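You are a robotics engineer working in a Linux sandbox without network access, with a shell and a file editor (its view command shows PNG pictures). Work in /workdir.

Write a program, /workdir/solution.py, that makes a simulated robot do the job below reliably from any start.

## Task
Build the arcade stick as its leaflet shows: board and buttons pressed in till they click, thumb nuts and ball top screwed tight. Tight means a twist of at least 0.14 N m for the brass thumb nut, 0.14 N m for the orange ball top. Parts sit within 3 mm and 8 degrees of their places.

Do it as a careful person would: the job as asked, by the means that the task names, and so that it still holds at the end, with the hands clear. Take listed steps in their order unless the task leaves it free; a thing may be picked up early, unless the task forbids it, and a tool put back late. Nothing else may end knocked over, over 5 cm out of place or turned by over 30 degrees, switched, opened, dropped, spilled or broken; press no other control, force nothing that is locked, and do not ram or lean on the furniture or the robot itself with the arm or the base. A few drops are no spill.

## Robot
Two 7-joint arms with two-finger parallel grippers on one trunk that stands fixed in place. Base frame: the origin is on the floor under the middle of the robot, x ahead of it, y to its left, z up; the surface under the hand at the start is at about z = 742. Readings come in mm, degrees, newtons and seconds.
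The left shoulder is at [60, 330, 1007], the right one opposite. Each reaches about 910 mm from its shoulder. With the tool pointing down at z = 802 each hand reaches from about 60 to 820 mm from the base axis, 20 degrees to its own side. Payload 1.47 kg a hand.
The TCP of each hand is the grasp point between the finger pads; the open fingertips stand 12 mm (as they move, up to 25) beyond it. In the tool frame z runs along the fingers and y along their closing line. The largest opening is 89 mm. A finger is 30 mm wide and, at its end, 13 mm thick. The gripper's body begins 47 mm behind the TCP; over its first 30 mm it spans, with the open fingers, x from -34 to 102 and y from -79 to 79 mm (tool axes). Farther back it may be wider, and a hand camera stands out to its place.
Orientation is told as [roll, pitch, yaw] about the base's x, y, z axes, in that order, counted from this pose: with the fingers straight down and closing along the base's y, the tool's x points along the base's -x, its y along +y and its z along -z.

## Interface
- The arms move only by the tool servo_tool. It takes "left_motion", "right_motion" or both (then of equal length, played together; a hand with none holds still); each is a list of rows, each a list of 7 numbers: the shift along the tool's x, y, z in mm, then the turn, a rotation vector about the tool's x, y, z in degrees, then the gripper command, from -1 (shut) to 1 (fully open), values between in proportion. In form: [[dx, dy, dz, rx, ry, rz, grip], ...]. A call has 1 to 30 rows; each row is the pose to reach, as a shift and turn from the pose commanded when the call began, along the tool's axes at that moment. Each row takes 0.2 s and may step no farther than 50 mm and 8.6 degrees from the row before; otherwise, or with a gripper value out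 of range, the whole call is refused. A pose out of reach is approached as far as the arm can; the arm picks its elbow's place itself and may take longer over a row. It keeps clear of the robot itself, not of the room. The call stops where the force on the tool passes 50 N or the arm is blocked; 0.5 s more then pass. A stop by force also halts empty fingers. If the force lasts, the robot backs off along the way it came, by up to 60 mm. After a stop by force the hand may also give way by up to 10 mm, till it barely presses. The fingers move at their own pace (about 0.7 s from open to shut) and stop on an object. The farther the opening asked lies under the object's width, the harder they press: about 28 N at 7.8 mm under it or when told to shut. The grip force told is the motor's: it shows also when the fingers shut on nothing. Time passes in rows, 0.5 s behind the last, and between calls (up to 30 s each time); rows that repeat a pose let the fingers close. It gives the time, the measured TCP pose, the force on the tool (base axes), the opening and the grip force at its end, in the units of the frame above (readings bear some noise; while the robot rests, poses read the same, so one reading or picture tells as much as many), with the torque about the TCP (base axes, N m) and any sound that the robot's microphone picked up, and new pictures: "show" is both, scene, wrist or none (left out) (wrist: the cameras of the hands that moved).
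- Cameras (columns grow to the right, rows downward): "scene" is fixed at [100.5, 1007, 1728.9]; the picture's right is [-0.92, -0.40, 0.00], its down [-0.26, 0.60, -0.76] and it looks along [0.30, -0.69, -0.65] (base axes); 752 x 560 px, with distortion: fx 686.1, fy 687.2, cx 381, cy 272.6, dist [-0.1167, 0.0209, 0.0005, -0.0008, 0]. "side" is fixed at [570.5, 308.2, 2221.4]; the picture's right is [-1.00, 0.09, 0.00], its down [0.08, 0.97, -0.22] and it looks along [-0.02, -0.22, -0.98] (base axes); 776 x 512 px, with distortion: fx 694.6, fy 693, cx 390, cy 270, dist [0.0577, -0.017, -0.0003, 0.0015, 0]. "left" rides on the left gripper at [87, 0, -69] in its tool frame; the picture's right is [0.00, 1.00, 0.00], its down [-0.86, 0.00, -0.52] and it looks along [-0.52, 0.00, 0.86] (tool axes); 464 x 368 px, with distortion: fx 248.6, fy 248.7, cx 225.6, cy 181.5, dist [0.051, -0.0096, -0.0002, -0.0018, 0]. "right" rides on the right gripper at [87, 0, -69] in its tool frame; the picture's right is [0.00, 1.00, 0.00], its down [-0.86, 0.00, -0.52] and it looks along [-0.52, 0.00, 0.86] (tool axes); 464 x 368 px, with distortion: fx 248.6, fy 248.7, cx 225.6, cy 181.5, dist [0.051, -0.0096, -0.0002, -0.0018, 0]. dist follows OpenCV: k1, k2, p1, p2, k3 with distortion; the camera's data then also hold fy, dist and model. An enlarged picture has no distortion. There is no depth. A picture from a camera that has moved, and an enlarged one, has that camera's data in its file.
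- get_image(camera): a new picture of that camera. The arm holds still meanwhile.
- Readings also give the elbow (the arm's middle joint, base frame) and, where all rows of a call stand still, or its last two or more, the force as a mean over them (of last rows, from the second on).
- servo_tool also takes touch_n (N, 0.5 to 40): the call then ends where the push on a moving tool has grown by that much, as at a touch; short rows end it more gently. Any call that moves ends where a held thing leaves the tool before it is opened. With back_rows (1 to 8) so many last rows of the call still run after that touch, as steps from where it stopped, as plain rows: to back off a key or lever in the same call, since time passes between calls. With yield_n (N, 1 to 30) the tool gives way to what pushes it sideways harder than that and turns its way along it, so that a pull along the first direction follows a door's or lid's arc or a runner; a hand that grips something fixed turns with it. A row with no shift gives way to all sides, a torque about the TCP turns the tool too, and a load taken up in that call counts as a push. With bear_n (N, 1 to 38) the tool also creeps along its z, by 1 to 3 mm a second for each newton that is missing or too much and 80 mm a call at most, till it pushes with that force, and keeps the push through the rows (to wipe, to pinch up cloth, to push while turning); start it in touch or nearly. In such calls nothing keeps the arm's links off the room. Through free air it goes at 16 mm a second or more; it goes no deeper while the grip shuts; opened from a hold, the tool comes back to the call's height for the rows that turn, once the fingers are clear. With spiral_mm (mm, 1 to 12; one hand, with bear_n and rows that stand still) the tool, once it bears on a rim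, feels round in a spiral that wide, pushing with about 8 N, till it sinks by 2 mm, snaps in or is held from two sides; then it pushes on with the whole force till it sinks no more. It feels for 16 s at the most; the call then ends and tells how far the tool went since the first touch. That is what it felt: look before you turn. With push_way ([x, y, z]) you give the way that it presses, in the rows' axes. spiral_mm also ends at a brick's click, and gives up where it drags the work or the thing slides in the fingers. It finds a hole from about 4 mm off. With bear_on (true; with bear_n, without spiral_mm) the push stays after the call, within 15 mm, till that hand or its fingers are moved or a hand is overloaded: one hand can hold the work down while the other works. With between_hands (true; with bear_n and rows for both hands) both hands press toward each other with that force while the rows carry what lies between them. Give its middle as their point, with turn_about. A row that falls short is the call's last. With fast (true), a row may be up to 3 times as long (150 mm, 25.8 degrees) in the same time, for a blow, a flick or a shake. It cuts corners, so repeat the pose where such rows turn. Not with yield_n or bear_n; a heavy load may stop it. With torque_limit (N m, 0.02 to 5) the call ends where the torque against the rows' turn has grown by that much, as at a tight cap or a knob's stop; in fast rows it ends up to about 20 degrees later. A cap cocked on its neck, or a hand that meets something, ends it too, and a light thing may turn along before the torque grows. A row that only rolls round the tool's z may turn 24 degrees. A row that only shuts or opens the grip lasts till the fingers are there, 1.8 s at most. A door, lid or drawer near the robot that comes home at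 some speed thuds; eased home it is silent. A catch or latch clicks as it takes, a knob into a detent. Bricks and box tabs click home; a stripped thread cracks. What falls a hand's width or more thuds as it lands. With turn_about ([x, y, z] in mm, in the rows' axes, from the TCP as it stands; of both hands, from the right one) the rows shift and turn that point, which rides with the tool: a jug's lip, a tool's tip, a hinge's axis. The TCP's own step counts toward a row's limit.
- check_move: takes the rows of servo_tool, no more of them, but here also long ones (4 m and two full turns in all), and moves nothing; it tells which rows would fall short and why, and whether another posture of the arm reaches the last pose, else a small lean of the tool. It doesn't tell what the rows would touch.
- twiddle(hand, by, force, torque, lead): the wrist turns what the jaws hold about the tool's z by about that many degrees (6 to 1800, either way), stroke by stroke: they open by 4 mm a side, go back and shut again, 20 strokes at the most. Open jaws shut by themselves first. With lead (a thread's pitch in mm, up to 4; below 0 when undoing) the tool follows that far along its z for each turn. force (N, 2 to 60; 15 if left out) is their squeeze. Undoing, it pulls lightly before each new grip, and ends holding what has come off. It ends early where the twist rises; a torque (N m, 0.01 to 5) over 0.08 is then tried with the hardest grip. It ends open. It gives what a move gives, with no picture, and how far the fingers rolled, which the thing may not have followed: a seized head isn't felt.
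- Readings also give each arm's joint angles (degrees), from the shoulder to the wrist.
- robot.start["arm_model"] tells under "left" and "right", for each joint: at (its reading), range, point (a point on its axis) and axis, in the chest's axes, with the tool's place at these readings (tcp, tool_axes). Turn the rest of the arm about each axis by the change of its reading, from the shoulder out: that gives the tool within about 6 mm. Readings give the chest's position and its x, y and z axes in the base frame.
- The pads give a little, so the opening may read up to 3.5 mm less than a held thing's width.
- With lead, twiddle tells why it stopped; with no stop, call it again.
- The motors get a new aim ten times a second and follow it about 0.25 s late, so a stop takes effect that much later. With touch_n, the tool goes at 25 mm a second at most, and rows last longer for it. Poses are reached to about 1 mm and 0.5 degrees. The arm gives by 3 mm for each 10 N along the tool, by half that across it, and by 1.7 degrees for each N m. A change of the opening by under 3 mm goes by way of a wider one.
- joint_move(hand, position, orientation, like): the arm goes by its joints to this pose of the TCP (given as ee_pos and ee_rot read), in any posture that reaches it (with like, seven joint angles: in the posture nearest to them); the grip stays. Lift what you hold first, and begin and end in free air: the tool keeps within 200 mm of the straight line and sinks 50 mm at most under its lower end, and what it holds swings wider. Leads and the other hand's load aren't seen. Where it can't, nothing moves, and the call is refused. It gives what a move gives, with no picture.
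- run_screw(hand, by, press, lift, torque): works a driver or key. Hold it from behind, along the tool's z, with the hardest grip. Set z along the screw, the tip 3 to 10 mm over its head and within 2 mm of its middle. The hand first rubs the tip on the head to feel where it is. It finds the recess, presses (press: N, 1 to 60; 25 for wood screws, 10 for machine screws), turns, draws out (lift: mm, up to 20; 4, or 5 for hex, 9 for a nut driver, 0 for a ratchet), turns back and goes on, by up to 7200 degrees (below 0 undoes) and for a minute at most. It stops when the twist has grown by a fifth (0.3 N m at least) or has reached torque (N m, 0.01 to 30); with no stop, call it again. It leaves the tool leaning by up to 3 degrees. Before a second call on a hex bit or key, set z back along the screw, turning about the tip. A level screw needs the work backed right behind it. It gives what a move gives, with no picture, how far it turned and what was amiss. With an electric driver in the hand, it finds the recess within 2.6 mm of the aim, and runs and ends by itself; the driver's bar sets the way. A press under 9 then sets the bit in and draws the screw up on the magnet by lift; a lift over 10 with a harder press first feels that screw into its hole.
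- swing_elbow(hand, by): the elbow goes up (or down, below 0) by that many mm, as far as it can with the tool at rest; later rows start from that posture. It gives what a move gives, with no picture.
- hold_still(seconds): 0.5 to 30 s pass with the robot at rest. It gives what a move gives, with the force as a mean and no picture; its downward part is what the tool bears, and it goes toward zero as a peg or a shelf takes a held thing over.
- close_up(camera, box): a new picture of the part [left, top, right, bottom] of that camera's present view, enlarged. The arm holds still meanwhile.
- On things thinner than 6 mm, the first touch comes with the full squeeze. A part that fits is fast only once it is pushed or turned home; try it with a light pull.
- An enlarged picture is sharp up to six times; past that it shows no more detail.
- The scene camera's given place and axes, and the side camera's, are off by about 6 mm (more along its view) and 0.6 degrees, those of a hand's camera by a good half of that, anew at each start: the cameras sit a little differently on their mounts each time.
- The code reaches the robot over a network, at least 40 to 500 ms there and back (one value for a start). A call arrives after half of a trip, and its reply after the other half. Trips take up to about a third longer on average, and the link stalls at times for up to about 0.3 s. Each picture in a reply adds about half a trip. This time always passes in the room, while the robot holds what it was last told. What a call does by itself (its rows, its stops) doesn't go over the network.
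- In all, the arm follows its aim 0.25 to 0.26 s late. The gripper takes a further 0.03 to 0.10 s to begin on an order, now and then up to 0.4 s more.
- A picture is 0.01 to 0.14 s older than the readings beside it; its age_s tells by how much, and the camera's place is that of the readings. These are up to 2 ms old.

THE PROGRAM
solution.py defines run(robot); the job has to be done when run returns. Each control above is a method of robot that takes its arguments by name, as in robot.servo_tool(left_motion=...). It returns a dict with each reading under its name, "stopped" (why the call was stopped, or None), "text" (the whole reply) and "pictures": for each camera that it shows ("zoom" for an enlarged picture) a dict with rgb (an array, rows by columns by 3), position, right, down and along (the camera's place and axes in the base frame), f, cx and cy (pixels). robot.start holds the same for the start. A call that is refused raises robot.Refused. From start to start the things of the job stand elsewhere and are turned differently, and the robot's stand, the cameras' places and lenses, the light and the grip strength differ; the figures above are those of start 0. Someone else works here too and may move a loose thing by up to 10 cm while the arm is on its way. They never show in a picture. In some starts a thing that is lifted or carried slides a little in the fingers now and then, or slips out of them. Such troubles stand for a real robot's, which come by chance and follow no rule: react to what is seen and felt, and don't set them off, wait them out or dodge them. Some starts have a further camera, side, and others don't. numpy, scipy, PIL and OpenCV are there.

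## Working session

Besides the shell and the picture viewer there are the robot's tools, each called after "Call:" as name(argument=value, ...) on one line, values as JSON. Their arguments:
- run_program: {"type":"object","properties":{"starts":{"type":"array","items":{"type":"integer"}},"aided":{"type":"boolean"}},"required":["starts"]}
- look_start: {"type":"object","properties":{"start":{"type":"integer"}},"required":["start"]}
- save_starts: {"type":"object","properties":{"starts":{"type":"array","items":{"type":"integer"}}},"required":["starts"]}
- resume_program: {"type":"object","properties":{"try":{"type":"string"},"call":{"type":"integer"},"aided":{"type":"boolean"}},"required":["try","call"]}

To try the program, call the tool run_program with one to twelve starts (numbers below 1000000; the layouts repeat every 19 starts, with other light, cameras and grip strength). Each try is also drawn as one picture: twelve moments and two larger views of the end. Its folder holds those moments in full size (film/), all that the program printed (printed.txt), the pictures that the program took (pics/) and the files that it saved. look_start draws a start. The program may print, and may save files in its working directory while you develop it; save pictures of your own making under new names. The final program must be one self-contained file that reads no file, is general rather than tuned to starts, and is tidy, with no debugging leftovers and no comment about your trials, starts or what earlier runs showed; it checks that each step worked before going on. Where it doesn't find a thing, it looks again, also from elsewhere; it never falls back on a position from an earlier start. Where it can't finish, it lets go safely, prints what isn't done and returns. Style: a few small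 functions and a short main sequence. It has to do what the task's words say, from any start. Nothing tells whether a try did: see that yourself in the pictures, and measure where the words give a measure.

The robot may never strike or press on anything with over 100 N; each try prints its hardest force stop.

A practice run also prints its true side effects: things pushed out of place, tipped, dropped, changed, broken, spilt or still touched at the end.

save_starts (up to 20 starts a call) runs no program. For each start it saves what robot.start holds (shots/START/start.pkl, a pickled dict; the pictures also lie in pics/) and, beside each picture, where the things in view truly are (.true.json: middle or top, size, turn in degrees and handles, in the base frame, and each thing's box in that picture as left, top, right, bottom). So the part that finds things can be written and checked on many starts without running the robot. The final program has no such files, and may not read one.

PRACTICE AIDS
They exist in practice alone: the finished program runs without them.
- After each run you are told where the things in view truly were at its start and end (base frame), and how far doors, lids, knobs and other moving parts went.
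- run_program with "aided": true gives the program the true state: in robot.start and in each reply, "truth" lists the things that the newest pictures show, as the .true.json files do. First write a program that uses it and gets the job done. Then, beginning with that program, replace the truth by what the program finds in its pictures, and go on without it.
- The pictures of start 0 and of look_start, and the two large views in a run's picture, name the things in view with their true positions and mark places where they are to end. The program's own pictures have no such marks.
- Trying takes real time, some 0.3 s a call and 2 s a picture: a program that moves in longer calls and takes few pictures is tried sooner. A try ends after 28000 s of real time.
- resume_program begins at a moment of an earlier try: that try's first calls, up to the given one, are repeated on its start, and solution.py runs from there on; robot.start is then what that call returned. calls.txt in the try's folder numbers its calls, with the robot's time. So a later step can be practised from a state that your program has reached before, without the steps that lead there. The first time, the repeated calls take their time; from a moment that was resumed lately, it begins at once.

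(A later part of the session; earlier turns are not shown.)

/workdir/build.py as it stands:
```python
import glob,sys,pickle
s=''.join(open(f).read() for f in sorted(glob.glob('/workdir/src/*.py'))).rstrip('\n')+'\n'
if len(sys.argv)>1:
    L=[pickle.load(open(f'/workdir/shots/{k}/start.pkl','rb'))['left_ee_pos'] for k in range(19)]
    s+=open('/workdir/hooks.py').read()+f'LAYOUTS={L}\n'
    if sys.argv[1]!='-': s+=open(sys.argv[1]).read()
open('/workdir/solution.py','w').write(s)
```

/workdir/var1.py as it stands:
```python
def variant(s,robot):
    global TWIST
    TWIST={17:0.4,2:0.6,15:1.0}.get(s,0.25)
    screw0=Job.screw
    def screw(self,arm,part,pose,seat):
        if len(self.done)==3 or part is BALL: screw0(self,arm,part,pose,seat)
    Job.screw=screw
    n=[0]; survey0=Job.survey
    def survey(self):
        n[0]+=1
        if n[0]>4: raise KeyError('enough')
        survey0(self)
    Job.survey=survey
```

View /workdir/v/a.png

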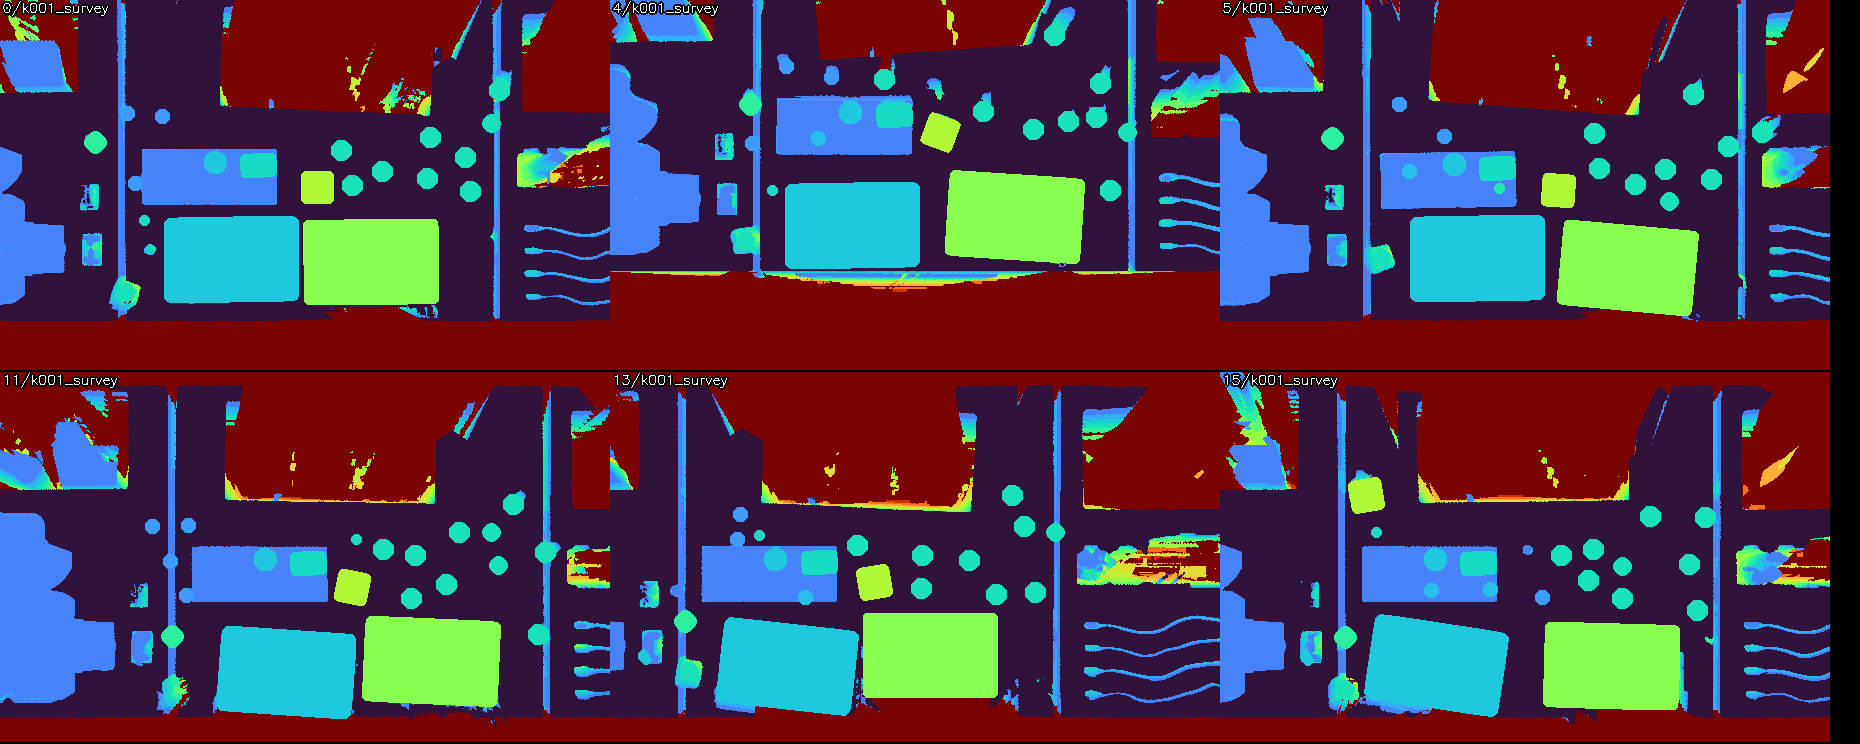

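```bash
cd /workdir && ls && wc -l src/*.py hooks.py var1.py mock.py build.py && cat src/a_geometry.py src/b_kit.py
```

```text
M007.pkl
build.py
core.py
dev.py
exp.py
exp014.py
exp016.py
geo.py
hooks.py
layouts.py
lib0.py
mock.py
mont.py
off.py
offl.py
pics
runs
shapes.py
sheet.py
shots
solution.py
src
start0
t1.py
t2.py
t3.py
t4.py
t5.py
t6.py
t7.py
v
var1.py
  167 src/a_geometry.py
  105 src/b_kit.py
  131 src/c_pictures.py
  121 src/d_bench.py
  198 src/e_arms.py
  346 src/f_job.py
   75 hooks.py
   13 var1.py
   55 mock.py
    7 build.py
 1218 total
import re
from collections import Counter
from contextlib import suppress
from dataclasses import dataclass
from functools import cached_property, lru_cache
from itertools import combinations, product

import cv2
import numpy as np
from scipy import ndimage
from scipy.spatial.transform import Rotation

UP = np.array([0.0, 0.0, 1.0])
inv = np.linalg.inv
norm = np.linalg.norm


# ---------------------------------------------------------------- geometry

def unit(v):
    return np.asarray(v, float) / norm(v)


def wrap(angle, period=360.0):
    return (angle + period / 2) % period - period / 2


def frame(origin=(0, 0, 0), turn=(0, 0, 0)):
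    """A pose as a 4 x 4 matrix, from its origin and a rotation vector in degrees."""
    pose = np.eye(4)
    pose[:3, :3], pose[:3, 3] = Rotation.from_rotvec(np.array(turn, float), degrees=True).as_matrix(), origin
    return pose


def upright(origin, yaw=0.0):
    return frame(origin, yaw * UP)


def turn_of(pose):
    return Rotation.from_matrix(pose[:3, :3]).as_rotvec(degrees=True)


def yaw_of(pose):
    return np.degrees(np.arctan2(pose[1, 0], pose[0, 0]))


def heading_of(tool):
    return np.degrees(np.arctan2(-tool[0, 1], tool[1, 1]))


def tilt_of(pose):
    return np.degrees(np.arccos(np.clip(pose[2, 2], -1, 1)))


def carry(pose, points):
    return np.asarray(points, float) @ pose[:3, :3].T + pose[:3, 3]


def nudged(pose, shift=(0, 0, 0), turn=(0, 0, 0)):
    """The pose shifted and turned about its own origin, both along the base's axes."""
    return frame(pose[:3, 3] + shift, turn) @ frame(turn=turn_of(pose))


def raised(pose, height):
    return nudged(pose, height * UP)


def centred(pose, point, place):
    """The pose shifted so that its own point comes to the place."""
    return nudged(pose, place - carry(pose, point))


def glide(start, poses, step):
    """Poses in small steps that lead through the given ones."""
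    path = []
    for last, pose in zip([start, *poses], poses):
        shift, turn = (pose - last)[:3, 3], turn_of(pose @ inv(last))
        count = int(max(norm(shift) / step, norm(turn) / 8.2)) + 1
        path += [nudged(last, share * shift, share * turn) for share in np.arange(1, count + 1) / count]
    return path


def tool_pose(tcp, yaw=0.0, pitch=0.0, roll=0.0):
    turn = Rotation.from_euler("xyz", [roll, pitch, yaw], degrees=True).as_rotvec(degrees=True)
    return frame(tcp, turn) @ frame(turn=(0, 180, 0))


def fingertip(opening):
    """How far the fingertips stand beyond the TCP."""
    return np.sqrt(55 ** 2 - (opening / 2 - 8.9) ** 2) - 30.0


# Edges are rows of a point and the edge's direction there.

def circle(centre, radius, count=24):
    a = (np.arange(count) + 0.5) * 2 * np.pi / count
    return np.c_[np.asarray(centre) + radius * np.c_[np.cos(a), np.sin(a), 0 * a], -np.sin(a), np.cos(a), 0 * a]


def line(start, end, step):
    way = np.subtract(end, start)
    count = max(1, int(norm(way) / step))
    return np.c_[start + np.outer((np.arange(count) + 0.5) / count, way), np.tile(unit(way), (count, 1))]


def polyline(corners, z, step):
    return np.vstack([line((*a, z), (*b, z), step) for a, b in zip(corners, corners[1:])])


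def rectangle(x, y, width, depth, z, step):
    signs = [(-1, -1), (1, -1), (1, 1), (-1, 1), (-1, -1)]
    return polyline([(x + a * width / 2, y + b * depth / 2) for a, b in signs], z, step)


def placed(pose, edges):
    return np.c_[carry(pose, edges[:, :3]), edges[:, 3:] @ pose[:3, :3].T]


class Shape:
    """Cylinders (x, y, radius, bottom, top), boxes (x, y, width, depth, bottom, top), spheres and drawn edges."""

    def __init__(self, cylinders=(), boxes=(), spheres=(), marks=(), step=2.0):
        self.cylinders, self.boxes, self.spheres, self.step = cylinders, boxes, spheres, step
        self.fixed = list(marks)
        for x, y, radius, *levels in cylinders:
            self.fixed += [circle((x, y, z), radius, max(10, int(6.3 * radius / step))) for z in levels]
        for *plan, bottom, top in boxes:
            self.fixed += [rectangle(*plan, z, step) for z in (bottom, top)]

    def contains(self, points, margin=0.0):
        x, y, z = np.moveaxis(points, -1, 0)
        inside = np.zeros(x.shape, bool)
        for cx, cy, radius, bottom, top in self.cylinders:
            inside |= (np.hypot(x - cx, y - cy) < radius + margin) & (z > bottom - margin) & (z < top + margin)
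        for cx, cy, width, depth, bottom, top in self.boxes:
            inside |= ((abs(x - cx) < width / 2 + margin) & (abs(y - cy) < depth / 2 + margin)
                       & (z > bottom - margin) & (z < top + margin))
        for height, radius in self.spheres:
            inside |= np.hypot(np.hypot(x, y), z - height) < radius + margin
        return inside

    def hides(self, points, eye, depths=np.geomspace(0.4, 90, 36)):
        way = (eye - points) / norm(eye - points, axis=1, keepdims=True)
        return self.contains(points[:, None] + way[:, None] * depths[:, None], -0.1).any(1)

    def outline(self, eye):
        """The edges that are seen from the eye."""
        edges = list(self.fixed)
        for x, y, radius, bottom, top in self.cylinders:
            bearing = np.arctan2(eye[1] - y, eye[0] - x)
            spread = np.arccos(radius / max(radius, np.hypot(eye[0] - x, eye[1] - y)))
            for a in (bearing - spread, bearing + spread):
                at = (x + radius * np.cos(a), y + radius * np.sin(a))
                edges.append(line((*at, bottom), (*at, top), self.step))
        for height, radius in self.spheres:
            way = eye - height * UP
            share = radius / norm(way)
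            facing = frame(height * UP, Rotation.align_vectors([way], [UP])[0].as_rotvec(degrees=True))
            edges.append(placed(facing, circle((0, 0, radius * share), radius * np.sqrt(1 - share ** 2), 60)))
        edges = np.vstack(edges)
        return edges[~self.hides(edges[:, :3], eye)]

    def hull(self, pose):
        """Points that span the shape."""
        return carry(pose, np.vstack([*self.fixed, self.outline(carry(inv(pose), pose[:3, 3] + 900 * UP))])[:, :3])


# ---------------------------------------------------------------- the kit, in mm above each part's underside

TABLE = 742.0
TRAY, STAND, RIM, LID = 8.0, 20.0, 50.0, 53.0
HOLES = {"red": [(-10, 5), (-10, -33)], "yellow": [(26, 19), (26, -19)], "green": [(62, 19), (62, -19)],
         "blue": [(98, 13), (98, -25)], "white": [(-30, 58), (6, 58)]}
STUDS = [(-118, 68), (-118, -68), (118, 68), (118, -68)]
SHAFT, POSTS = (-80, -4), (40, 8)
STRIPE = np.array([(-130, -48.8), (-44.1, -48.8), (-23.3, -64.8), (130, -64.8)])
STRIPE_SIDE = np.array([(0, 4.2), (2.6, 4.2), (2.6, 4.2), (0, 4.2)])
SIGNS = [(a, b) for a in (-1, 1) for b in (-1, 1)]
ANY_TURN = range(0, 360, 15)

# Hue in degrees, saturation and brightness, each from and to.
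COLOURS = {"red": [-15, 10, 0.45, 1, 30, 999], "orange": [10, 35, 0.55, 1, 30, 999],
           "yellow": [36, 62, 0.33, 1, 30, 999], "green": [110, 170, 0.35, 1, 30, 999],
           "blue": [205, 240, 0.45, 1, 30, 999], "white": [-99, 360, 0, 0.14, 90, 999],
           "black": [-99, 360, 0, 1, 0, 105], "mat": [170, 206, 0.12, 0.45, 50, 999],
           "wood": [25, 62, 0.22, 0.62, 70, 999], "stripe": [8, 30, 0.22, 1, 130, 999]}


@dataclass(eq=False)
class Part:
    name: str
    shape: Shape
    height: float
    radius: float
    spots: dict = None             # for each of its colours, points that show it
    period: float = 0.0            # the turn after which it looks the same; 0 for round parts
    levels: tuple = (0.0, TRAY)    # heights above the bench at which it may stand
    tumbles: bool = False
    grips: tuple = ()              # the closing line's turn, and the part's width along it
    band: float = 0.0              # the height at which the pads take it
    bite: float = 0.0              # how far the fingertips reach past that
    turns: tuple = ANY_TURN        # in which it fits its place
    depths: tuple = ()             # heights above its place at which it meets it, is caught, and is let go
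    crown: float = 0.0             # the height at which it is pressed till it clicks
    lead: float = 0.0              # of its thread

    @property
    def middle(self):
        return self.height / 2 * UP


def button(colour, bore):
    shape = Shape(cylinders=[(0, 0, bore - 0.45, 1, 25), (0, 0, bore + 1.6, 25, 27.5), (0, 0, bore - 2.6, 27.5, 31.7)])
    return Part(colour + " button", shape, 32, bore + 1.6, {colour: circle(24 * UP, bore - 7, 8)}, tumbles=True,
                grips=[(0, 2 * bore + 3.2)], band=26, bite=6, depths=(24.5, 22.5, 14.5), crown=32.8)


CASE = Part("case", Shape(
    cylinders=[(POSTS[0] + 26 * a, POSTS[1] + 14 * b, 3.9, 8, 14) for a, b in SIGNS],
    boxes=[(128.5 * s, 0, 3, 160, 0, RIM) for s in (-1, 1)] + [(0, 78.5 * s, 260, 3, 0, RIM) for s in (-1, 1)]
    + [(*stud, 18, 18, 8, RIM) for stud in STUDS] + [(SHAFT[0] + 30 * s, SHAFT[1], 3.2, 63, 8, 18) for s in (-1, 1)]
    + [(SHAFT[0], SHAFT[1] + 30 * s, 63, 3.2, 8, 18) for s in (-1, 1)], step=4),
    66, 150, {"black": rectangle(*SHAFT, 60, 60, 13, 15)}, period=360, levels=(0,))
CASE_ROOM = Shape(boxes=[(0, 0, 260, 160, 0, 120)])
PANEL = Part("top panel", Shape(
    marks=[circle((*hole, 3), 12 if colour == "white" else 15) for colour in HOLES for hole in HOLES[colour]]
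    + [circle((*stud, 3), 3, 8) for stud in STUDS] + [circle((*SHAFT, 3), 12), circle((*SHAFT, 3), 29, 60)]
    + [polyline(STRIPE + s * STRIPE_SIDE, 3, 3) for s in (-1, 1)] + [rectangle(0, 0, 260, 160, 3, 8)]),
    3, 150, {"stripe": polyline(STRIPE, 3, 10)}, period=360,
    levels=(STAND, RIM), bite=3, turns=[0], depths=(24, 3, -1))
LEVER = Part("lever unit", Shape(
    cylinders=[(0, 0, 4.4, 42, 72), (0, 0, 3, 72, 81)], boxes=[(0, 0, 55.2, 55.2, 0, 21), (0, 0, 55.8, 55.8, 41, 42)],
    marks=[circle((21 * a, 21 * b, 42), 2.5, 12) for a, b in SIGNS], step=3),
    82, 40, {}, period=90, tumbles=True, grips=[(0, 56)], band=41, bite=16, turns=[0, 180], depths=(11, 3, -2))
BOARD = Part("board", Shape(
    boxes=[(0, 0, 62, 37.6, 0, 1.6), (0, -15.2, 52, 6, 1.6, 8.6), (0, 14, 12.5, 9.4, 1.6, 9.1)],
    marks=[circle((26 * s, 14, 1.6), 2, 12) for s in (-1, 1)]),
    9, 36, {"green": rectangle(0, 3, 48, 12, 1.6, 8)}, period=360, levels=(STAND, TRAY, 0),
    grips=[(0, 37.6), (90, 62), (180, 37.6), (270, 62)], band=1, bite=4, turns=[0], depths=(6, 3, -2), crown=2)
NUT = Part("thumb nut", Shape(
    cylinders=[(0, 0, 6.5, 0, 3), (0, 0, 10.75, 3, 12)], marks=[circle(12 * UP, 2.8, 16), circle(0 * UP, 3.6, 16)],
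    step=1.2), 12, 11, {"yellow": circle(9 * UP, 6, 8)}, tumbles=True, grips=[(0, 21.5)], band=8.5, bite=5,
    depths=(13, 8, 3), lead=0.8)
BUTTONS = {colour: button(colour, 12 if colour == "white" else 15) for colour in HOLES}
SLEEVE = Part("sleeve", Shape(
    cylinders=[(0, 0, 6.25, 0, 29.4)], marks=[circle(z * UP, 4.75) for z in (0, 29.4)], step=1.5),
    29.4, 6.25, {"orange": line(2 * UP, 22 * UP, 3)}, tumbles=True, grips=[(0, 12.5)], band=20, bite=7,
    depths=(40, 20, 2))
WASHER = Part("dust washer", Shape(cylinders=[(0, 0, 18.9, 0, 2)], marks=[circle(z * UP, 7) for z in (0, 2)]),
              2, 19, {"black": circle(UP, 13, 12)}, levels=(STAND, TRAY, 0), grips=[(0, 37.8)], band=1, bite=3,
              depths=(36, 15, 3))
BALL = Part("ball top", Shape(spheres=[(16.0, 17.4)]), 33.4, 17.4, {"orange": circle(16 * UP, 10, 8)},
            grips=[(0, 34.8)], band=16, bite=8, depths=(9, 6, 2), lead=1.0)

# The leaflet's steps: each part and its place in the case's frame.
STEPS = [(LEVER, (*SHAFT, 7)), (BOARD, (*POSTS, 13.5)), (PANEL, (0, 0, RIM)), *[(NUT, (*stud, LID)) for stud in STUDS],
         *[(BUTTONS[colour], (*hole, 28.5)) for colour in HOLES for hole in HOLES[colour]],
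         (SLEEVE, (*SHAFT, 49)), (WASHER, (*SHAFT, LID)), (BALL, (*SHAFT, 80.3))]


def resting(part, levels, tilts):
    """Poses over the origin in which the part may rest."""
    poses = []
    for tilt in tilts:
        period = 360 if tilt % 180 else part.period
        for yaw in np.arange(0, period, min(30, 350 / part.radius)) if period else [0]:
            pose = centred(upright(0 * UP, yaw) @ frame(turn=(tilt, 0, 0)), part.middle, part.middle)
            lowest = part.shape.hull(pose)[:, 2].min() if tilt else 0
            poses += [raised(pose, level - lowest) for level in levels]
    return poses
```

```bash
cd /workdir && cat src/c_pictures.py
```

```text
# ---------------------------------------------------------------- pictures

def white_balance(rgb):
    """Gains for red, green and blue that give the bench's mat the same colour in each camera."""
    pixels = rgb.reshape(-1, 3).astype(float)
    red, green, blue = pixels.T + 8
    mat = pixels[(blue > 1.04 * red) & (blue < 1.6 * red) & (green > 1.06 * red) & (green > 90)]
    gains = (146, 172, 183) / np.median(mat, axis=0) if len(mat) else np.ones(3)
    return gains / gains[1]


class View:
    """An undistorted picture from a hand's camera."""

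    def __init__(self, picture, arm):
        self.rgb = np.float32(picture["rgb"] * arm.gains)
        self.f, self.centre = picture["f"], np.array([picture["cx"], picture["cy"]]) - 0.5
        self.arm, self.tool, self.opening = arm, arm.pose, arm.opening

    @property
    def camera(self):
        return self.tool @ self.arm.mount

    @property
    def eye(self):
        return self.camera[:3, 3]

    def project(self, points):
        local = carry(inv(self.camera), points)
        return self.centre + self.f * local[..., :2] / np.maximum(local[..., 2:], 1)

    def sample(self, image, points):
        return cv2.remap(image, np.float32(self.project(points[None, :, :3])), None, cv2.INTER_LINEAR)[0]

    @cached_property
    def clear(self):
        """1 where the picture isn't hidden by the fingers."""
        mask, tip = np.zeros(self.rgb.shape[:2], np.uint8), fingertip(self.opening)
        mask[3:-3, 3:-3] = 1
        for side in (-1, 1):
            for near, far, back, front in [(-1, 7, 40, -1), (-1, 15, 40, 8), (-6, 30, 90, 34)]:
                corners = [(x, side * (self.opening / 2 + y), tip - z)
                           for x in (-16, 16) for y in (near, far) for z in (back, front)]
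                cv2.fillConvexPoly(mask, cv2.convexHull(np.int32(self.project(carry(self.tool, corners)))), 0)
        return np.float32(mask)

    def coloured(self, colour):
        hsv = cv2.cvtColor(cv2.GaussianBlur(self.rgb, None, 0.7), cv2.COLOR_RGB2HSV)
        hsv[..., 0] = (hsv[..., 0] + 60) % 360 - 60
        return np.float32(np.all((hsv >= COLOURS[colour][::2]) & (hsv <= COLOURS[colour][1::2]), axis=2))

    def outline(self, shape, pose, floor=0.0):
        """The shape's edges above the floor that this picture shows, in the shape's own frame."""
        edges = shape.outline(carry(inv(pose), self.eye))
        points = carry(pose, edges[:, :3])
        return edges[(self.sample(self.clear, points) > 0.9) & (points[:, 2] > floor)]

    def find_edges(self, edges, reach):
        """For each edge point: the nearest sharp change of colour across it, within the reach in mm.

        Gives its pixel, the normal, whether there is one, and the reach in pixels."""
        reach = max(2, round(reach * self.f / norm(edges[:, :3].mean(0) - self.eye)))
        at = self.project(edges[:, :3])
        along = self.project(edges[:, :3] + 0.1 * edges[:, 3:]) - at
        along /= norm(along, axis=1, keepdims=True) + 1e-9
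        normal, steps = along[:, ::-1] * [1, -1], np.arange(-reach - 1, reach + 1.01, 0.5)
        grid = at[:, None] + steps[:, None] * normal[:, None]
        profile = sum(cv2.remap(self.rgb, np.float32(grid + side * along[:, None]), None, cv2.INTER_LINEAR,
                                borderMode=cv2.BORDER_REPLICATE) for side in (-1, 0, 1)) / 3
        slope, steps = norm(profile[:, 2:] - profile[:, :-2], axis=2), steps[1:-1]
        best = (np.sqrt(slope) * np.exp(-0.4 * (steps / reach) ** 2))[:, 1:-1].argmax(1) + 1
        before, peak, after = (slope[np.arange(len(best)), best + k] for k in (-1, 0, 1))
        offset = steps[best] + 0.25 * np.clip((before - after) / np.minimum(before - 2 * peak + after, -1e-6), -2, 2)
        good = (peak > 6) & (peak >= before) & (peak >= after)
        return at + offset[:, None] * normal, normal, good, np.full(len(at), reach)


def fit_step(model, x, reach, stiffness):
    """Moves x so that the edges of model(x), a list of (view, edges), come onto the pictures' edges."""
    found = [view.find_edges(edges, reach) for view, edges in model(x)]
    pixels, normal, good, reach = map(np.concatenate, zip(*found))

    def misses(x):
        return ((np.vstack([view.project(edges[:, :3]) for view, edges in model(x)]) - pixels) * normal).sum(1)

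    miss = misses(x)
    slope = np.array([misses(x + 0.01 * e) - miss for e in np.eye(len(x))]).T / 0.01
    step, spring = 0 * x, np.diag(stiffness)
    for width in np.geomspace(reach, np.maximum(0.5, reach / 5), 6):
        weighted = slope.T * good / (1 + ((miss + slope @ step) / width) ** 2)
        step = -np.linalg.solve(weighted @ slope + spring, weighted @ miss + spring @ x)
    return x + step, np.mean(good & (abs(miss + slope @ step) < 1.5))


LEVEL = np.array([0.3, 0.3, 1e6, 1e6, 1e6, 0.3])
FREE = np.array([0.3, 0.3, 0.3, 0.05, 0.05, 0.05])


def fit_pose(views, part, guess, stiffness, reach, floor=0.0):
    """The pose near the guess at which the part matches the views, and the share of its edges that match."""
    def pose_at(x):
        return centred(nudged(guess, turn=x[3:]), part.middle, carry(guess, part.middle) + x[:3])

    x, quality = np.zeros(6), 0.0
    for reach in np.geomspace(reach, 0.3, 7):
        seen = [(view, view.outline(part.shape, pose_at(x), floor)) for view in views]
        seen = [(view, edges) for view, edges in seen if len(edges) > 10]
        if not seen:
            return guess, 0.0
        x, quality = fit_step(lambda x: [(view, placed(pose_at(x), edges)) for view, edges in seen], x, reach, stiffness)
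    return pose_at(x), quality


def identify(views, part, guess, floor):
    """The part's pose near the guess, however it lies, and the share of its edges that match."""
    guesses = [guess, guess @ upright(0 * UP, 180)] if part is BOARD else [guess]
    if part.tumbles:
        middle = carry(guess, part.middle)
        guesses += [centred(pose, part.middle, middle) for pose in resting(part, [0], (0, 40, 90, 180))[::2 if part.period else 1]]
    fits = [fit_pose(views, part, pose, FREE, 5, floor) for pose in guesses]
    pose, quality = max(fits, key=lambda fit: fit[1] * (1.1 if tilt_of(fit[0]) < 8 else 1))
    if tilt_of(pose) < 8:
        pose = centred(upright(0 * UP, yaw_of(pose)), part.middle, carry(pose, part.middle))
        pose[2, 3] = next((TABLE + z for z in part.levels if abs(TABLE + z - pose[2, 3]) < 2), pose[2, 3])
        pose, quality = fit_pose(views, part, pose, LEVEL, 1, floor)
    for colour, spots in part.spots.items():
        share = np.mean([view.sample(view.coloured(colour), placed(pose, spots)) for view in views])
        quality *= min(1, share / 0.25)
    return pose, quality
```

```bash
cd /workdir && cat src/d_bench.py src/e_arms.py
```

```text
# ---------------------------------------------------------------- the map of the bench

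CELL = 2.0
GRID = np.stack(np.mgrid[160:900:CELL, -640:580:CELL, TABLE:TABLE + 1], -1)[:, :, 0]


def cell_of(points):
    cells = np.round((np.asarray(points)[..., :2] - GRID[0, 0, :2]) / CELL).astype(int)
    return tuple(np.moveaxis(np.clip(cells, 0, np.array(GRID.shape[:2]) - 1), -1, 0))


def footprint(part, pose, margin):
    mask = np.ones(GRID.shape[:2], np.uint8)
    cv2.fillConvexPoly(mask, cv2.convexHull(np.int32(cell_of(part.shape.hull(pose))[::-1]).T.copy()), 0)
    return CELL * ndimage.distance_transform_edt(mask) <= margin


def hand_points(opening):
    """Points on the outside of the fingers, the gripper, its camera and the wrist, in the tool's frame."""
    tip, y = fingertip(opening), opening / 2
    half = [(x, y + out, tip - back) for x in np.arange(-15, 16, 5) for out, back in [(0, 0), (6, 0), (13, 10), (28, 34)]]
    half += [(x, y, -47) for x in (-34, 0, 34) for y in (0, 40, 79)] + [(x, 25, -47) for x in (70, 102)]
    half += [(x, y, z) for x, y in [(-50, 0), (-35, 35), (0, 50), (35, 35)] for z in (-120, -180, -240)]
    return np.vstack([half, np.multiply(half, (1, -1, 1))])


class BenchMap:
    """Edges, colours and heights over the bench, from views that overlap."""

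    def __init__(self, views):
        self.views = views
        self.edges, self.colours, self.masks = (lru_cache(32)(f) for f in (self.edges, self.colours, self.masks))

    def slices(self, images, z):
        """The images as they fall on the level z, each with a mask of the cells that it shows."""
        corners = np.float32([(-20, -20), (-20, 20), (20, -20), (20, 20)])
        for view, image in zip(self.views, images):
            cells = corners + np.float32(cell_of(view.eye)[::-1])
            pixels = view.project(np.c_[GRID[0, 0, :2] + CELL * cells[:, ::-1], [TABLE + z] * 4])
            warp = cv2.getPerspectiveTransform(np.float32(pixels), cells)
            yield [cv2.warpPerspective(layer, warp, GRID.shape[1::-1]) for layer in (image, view.clear)]

    def masks(self, colour):
        return [np.uint8(255 * view.coloured(colour)) for view in self.views]

    def colours(self, colour, z):
        """The share of the views in which each cell has the colour."""
        total, count = 0, 0.5
        for layer, seen in self.slices(self.masks(colour), z):
            total, count = total + seen * layer / 255, count + seen
        return total / count

    def edges(self, z):
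        """For four directions, the share of the views in which each cell has an edge."""
        total, count = 0, 0.5
        for layer, seen in self.slices([view.rgb for view in self.views], z):
            seen, dx, dy = cv2.erode(seen, None), cv2.Sobel(layer, -1, 0, 1), cv2.Sobel(layer, -1, 1, 0)
            across = np.sqrt([cv2.transform(d * d, np.ones((1, 3))) for d in (dy, 0.7 * (dy - dx), dx, 0.7 * (dy + dx))])
            total, count = total + seen * np.clip((across - 0.6 * across[[2, 3, 0, 1]]) / 90, 0, 1), count + seen
        return total / count

    def match(self, part, pose):
        """How well the part, shifted from this pose to each cell, matches the views."""
        def mean(points, layer):
            total = np.zeros(GRID.shape[:2], np.float32)
            for k, (x, y, z) in enumerate(points[:, :3]):
                shift = np.float32([[1, 0, -round(y / CELL)], [0, 1, -round(x / CELL)]])
                total += cv2.warpAffine(layer(k, 4 * round(z / 4)), shift, total.shape[::-1], flags=cv2.INTER_NEAREST)
            return total / len(points)

        edges = placed(pose, part.shape.outline(carry(inv(pose), 500 * UP)))
        edges = edges[abs(edges[:, 5]) < 0.8]
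        edges = edges[::len(edges) // 80 + 1]
        bins = np.round(np.degrees(np.arctan2(edges[:, 4], edges[:, 3])) / 45).astype(int) % 4
        score = mean(edges, lambda k, z: self.edges(z)[bins[k]])
        for colour, spots in part.spots.items():
            score *= mean(placed(pose, spots), lambda k, z: self.colours(colour, z))
        return score

    def search(self, part, poses, count):
        """The best matches of the part in any of the poses, with their scores."""
        best, which, found = 0, 0, []
        for k, pose in enumerate(poses):
            score = self.match(part, pose) * (1 if tilt_of(pose) < 1 else 0.85)
            best, which = np.maximum(best, score), np.where(score > best, k, which)
        for _ in range(count):
            cell = np.unravel_index(best.argmax(), best.shape)
            found.append((nudged(poses[which[cell]], GRID[cell]), best[cell]))
            best[norm(GRID - GRID[cell], axis=2) < part.radius + 12] = 0
        return found

    @cached_property
    def heights(self):
        """Over each cell, the lowest level through which the bare mat or the tray is seen."""
        heights = np.full(GRID.shape[:2], 300, np.float32)
        mat = [cv2.morphologyEx(mask, cv2.MORPH_OPEN, np.ones((3, 3))) for mask in self.masks("mat")]
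        wood = [cv2.morphologyEx(mask, cv2.MORPH_OPEN, np.ones((7, 7))) for mask in self.masks("wood")]
        for z in (230, 180, 140, 110, 90, 70, 55, 42, 32, 24, 16, TRAY, 0):
            bare = np.maximum(mat, wood) if z else mat
            heights[sum(seen * layer for layer, seen in self.slices(bare, z)) > 400] = z
        return heights

    def stamp(self, part, pose, margin):
        """Gives the cells that the part covers its height."""
        self.heights[footprint(part, pose, margin)] = pose[2, 3] - TABLE + part.height

    def clear(self, part, pose, margin):
        """Takes the part off the map."""
        cells, level = footprint(part, pose, margin), part.shape.hull(pose)[:, 2].min() - TABLE
        self.heights[cells] = np.minimum(self.heights[cells], max(0, round(level) - 6))

    def crowding(self, tools, opening):
        """For each pose of the tool, how much the hand would meet what stands on the bench, or come near it."""
        points = np.array([carry(tool, hand_points(width)) for tool, width in zip(tools, np.broadcast_to(opening, len(tools)))])
        cost = 0
        for size, weight in [(3, 1.0), (9, 0.15)]:
            tops = ndimage.maximum_filter(self.heights, size)[cell_of(points)]
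            cost += weight * np.clip(TABLE + tops + size - points[..., 2], 0, 25).sum(1, where=tops > 0)
        return cost


# ---------------------------------------------------------------- the arms

TRAVEL = TABLE + 150
WRIST = (0, 0, -247)


class Setback(Exception):
    """Something didn't work, and may be tried again."""


class Rig:
    """The robot, with its latest readings and whether it has heard a part click home."""

    def __init__(self, robot):
        self.robot, self.reply, self.clicked = robot, robot.start, False

    def call(self, control, **arguments):
        self.reply = self.ask(control, **arguments)
        return self.reply

    def ask(self, control, **arguments):
        try:
            reply = getattr(self.robot, control)(**arguments)
        except self.robot.Refused as refusal:
            raise Setback(f"{control} was refused: {refusal}")
        self.clicked |= bool(re.search("heard.*(snap|click)", reply["text"]))
        return reply


class Arm:
    def __init__(self, rig, name):
        start = rig.robot.start
        self.rig, self.name, self.side, self.grip = rig, name, 1 if name == "left" else -1, 1.0
        self.shoulder = np.add(start["chest position"], start["arm_model"][name]["point"][0])
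        self.lens = lens = start["pictures"][name]
        camera = frame(lens["position"])
        camera[:3, :3] = np.array([lens["right"], lens["down"], lens["along"]]).T
        self.mount, self.gains = inv(self.pose) @ nudged(camera), white_balance(lens["rgb"])

    def read(self, key):
        return np.array(self.rig.reply[f"{self.name}_{key}"], float)

    @property
    def pose(self):
        return tool_pose(self.read("ee_pos"), *self.read("ee_rot")[::-1])

    @property
    def opening(self):
        return float(self.read("opening"))

    def bearing(self, point):
        x, y, _ = point - self.shoulder
        return np.degrees(np.arctan2(y, x))

    def winding(self, tool):
        """How far the wrist is wound in this pose, from 0 to 360 degrees. It can't turn through 0."""
        return self.side * (heading_of(tool) - self.bearing(carry(tool, WRIST))) % 360

    def wound(self, tcp, winding):
        return tool_pose(tcp, self.bearing(tcp) + self.side * winding)

    def strain(self, tool):
        """A cost that grows as the pose, or the one over it, nears the arm's limits."""
        wrist = carry(raised(tool, max(0, TRAVEL - tool[2, 3])), WRIST) - self.shoulder
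        stretch = np.hypot(norm(np.cross(wrist, tool[:3, 2])) - 76, wrist @ tool[:3, 2])
        winding = self.winding(tool)
        beyond = np.array([(stretch - 600) / 40, (50 - winding) / 32, (winding - 270) / 60, (250 - norm(wrist[:2])) / 100,
                           (190 - wrist[0]) / 80]).clip(0)
        return np.inf if beyond.max() > 1 else 25 * beyond @ beyond + abs(winding - 100) / 30

    def route(self, start, goal):
        """Up to the travelling height, across the way round that the wrist allows, and down."""
        ends = [raised(pose, max(0, TRAVEL - pose[2, 3])) for pose in (start, goal)]
        windings = [self.winding(start), self.winding(goal)]
        if np.allclose(start, self.pose):
            joint = 180 + self.read("joint angles")[6]
            windings[0] = joint + wrap(windings[0] - joint)
        turn = self.side * (windings[1] - windings[0]) + self.bearing(carry(goal, WRIST)) - self.bearing(carry(start, WRIST))
        lean = turn_of(inv(nudged(start, turn=turn * UP)) @ goal)
        across = [nudged(ends[0], share * (ends[1] - ends[0])[:3, 3], share * turn * UP) @ frame(turn=share * lean)
                  for share in (1 / 3, 2 / 3, 1)]
        return [ends[0], *across, goal]

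    def motion(self, poses):
        rows = [inv(self.pose) @ pose for pose in poses]
        return {self.name + "_motion": [np.r_[row[:3, 3], turn_of(row), self.grip].tolist() for row in rows]}

    def can_visit(self, *goals):
        poses = sum((self.route(a, b) for a, b in zip([self.pose, *goals], goals)), [])
        return "every row is in reach" in self.rig.ask("check_move", **self.motion(poses))["text"]

    def play(self, poses, **options):
        return self.rig.call("servo_tool", **self.motion(poses), **options)["stopped"]

    def move(self, *poses, step=45.0, **options):
        """Moves through the poses; gives the reason if it was stopped."""
        while poses:
            path = glide(self.pose, poses, step)
            path, poses = path[:20], path[20:]
            stopped = self.play(path if poses else path + path[-1:], **options)
            if stopped:
                return stopped

    def is_at(self, pose):
        return norm((self.pose - pose)[:3, 3]) < 4 and norm(turn_of(inv(pose) @ self.pose)) < 3

    def travel(self, goal):
        *across, goal = self.route(self.pose, goal)
        stopped = self.move(*across) or (not self.is_at(goal) and self.move(goal, step=20))
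        if stopped or not self.is_at(goal):
            raise Setback(f"the {self.name} hand didn't get there: {stopped or 'out of reach'}")

    def park(self):
        """Goes out of the way, in an unwound posture."""
        pose = self.wound(self.shoulder + (290, self.side * 190, 0), 70)
        if not self.is_at(pose):
            self.move(*self.route(self.pose, pose))
        if not self.is_at(pose) or abs(self.read("joint angles")[2]) > 80:
            self.move(raised(self.pose, pose[2, 3] - self.pose[2, 3]))
            self.rig.call("joint_move", hand=self.name, position=pose[:3, 3].tolist(),
                          orientation=[0, 0, wrap(heading_of(pose))], like=[-30 + 10 * self.side, -25, 0, 135, 0, 70, -110])

    def settle(self, pose):
        """Comes down onto the pose in short steps, each of which takes out the sideways error of the last."""
        for k in range(5, -1, -1):
            self.move(nudged(pose, 0.6 * k * UP + (k < 5) * 0.3 * (self.pose - pose)[:3, 3] * (1, 1, 0)), step=12, touch_n=8)
            if norm((self.pose - pose)[:2, 3]) < 0.35:
                break

    def lower(self, pose, force):
        """Goes straight down to the pose's height, or till it touches; gives how far above that it ends."""
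        self.move(raised(self.pose, pose[2, 3] - self.pose[2, 3]), step=3, touch_n=force)
        return self.pose[2, 3] - pose[2, 3]

    def bear(self, force, **options):
        self.play([self.pose] * 6, bear_n=force, **options)

    def set_opening(self, width):
        self.grip = float(np.clip(2 * width / 88.8 - 1, -1, 1))

    def work_fingers(self, width):
        self.set_opening(width)
        self.play([self.pose])

    def twiddle(self, by, **options):
        """Turns what is in the jaws; tells whether it came tight."""
        return "rose to the torque" in self.rig.call("twiddle", hand=self.name, by=by, **options)["text"]

    def let_go(self):
        self.work_fingers(self.opening + 10)
        self.move(raised(self.pose, 25), step=8)

    def facing(self, point, distance, yaw, pitch=0.0):
        """The tool's pose from which its camera has the point in the middle of the picture."""
        return centred(tool_pose(point, yaw, pitch), carry(self.mount, distance * UP), point)

    def look(self, point=None, radius=np.inf):
        """A picture of the whole view, or of the given radius round the point."""
        lens, size = self.lens, np.array(self.lens["rgb"].shape[1::-1])
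        local = UP if point is None else carry(inv(self.pose @ self.mount), point)
        flat = local[:2] / local[2]
        middle = (lens["f"] * flat * (1 + lens["dist"][0] * flat @ flat) + [lens["cx"], lens["cy"]]) / size
        half = np.clip(lens["f"] * radius / local[2] / size[1], 1 / 12, 1 / 2)
        middle = np.clip(middle, half, 1 - half)
        box = np.round(np.r_[(middle - half) * size, (middle + half) * size]).astype(int).tolist()
        return View(self.rig.ask("close_up", camera=self.name, box=box)["pictures"]["zoom"], self)

    def look_at(self, part, pose):
        return self.look(carry(pose, part.middle), max(part.radius, part.height / 2) + 12)

    def calibrate(self, panel):
        """Fits the camera's place on the hand to views of the panel from many sides."""
        views, mount, x = [], self.mount, np.zeros(9)
        for distance, winding, pitch, spot, radius, aside in [
                (320, 60, 0, (0, 0), 130, 80), (320, 60, 0, (0, 0), 130, -80), (175, 60, 0, (-50, -15), 55, 0),
                (250, 140, 15, (-50, -15), 85, 0), (175, 230, 0, (-50, -15), 55, 0), (175, 230, 0, (20, -20), 55, 0),
                (300, 230, 0, (0, 0), 130, -60)]:
            point = carry(panel, (*spot, 3))
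            bearing = self.bearing(point)
            aim = carry(upright(point, bearing), (0, aside, 0))
            self.move(*self.route(self.pose, self.facing(aim, distance, bearing + self.side * winding, pitch)))
            views.append(self.look(point, radius))

        def pose_at(x):
            self.mount = mount @ frame(x[3:6], x[6:])
            return nudged(panel, (*x[:2], 0), x[2] * UP)

        for reach in (12, 10, 8, 6, 4, 3, 2, 1, 0.5, 0.3):
            pose = pose_at(x)
            seen = [(view, view.outline(PANEL.shape, pose)) for view in views if reach < 7 or view.f < 500]
            x, quality = fit_step(lambda x: [(view, placed(pose_at(x), edges)) for view, edges in seen if len(edges)],
                                  x, reach, np.r_[[0.1] * 6, [10] * 3])
        pose_at(x if quality > 0.5 else 0 * x)
        if quality <= 0.5:
            raise Setback(f"the {self.name} camera doesn't see the panel where it was")
        return pose_at(x)
```

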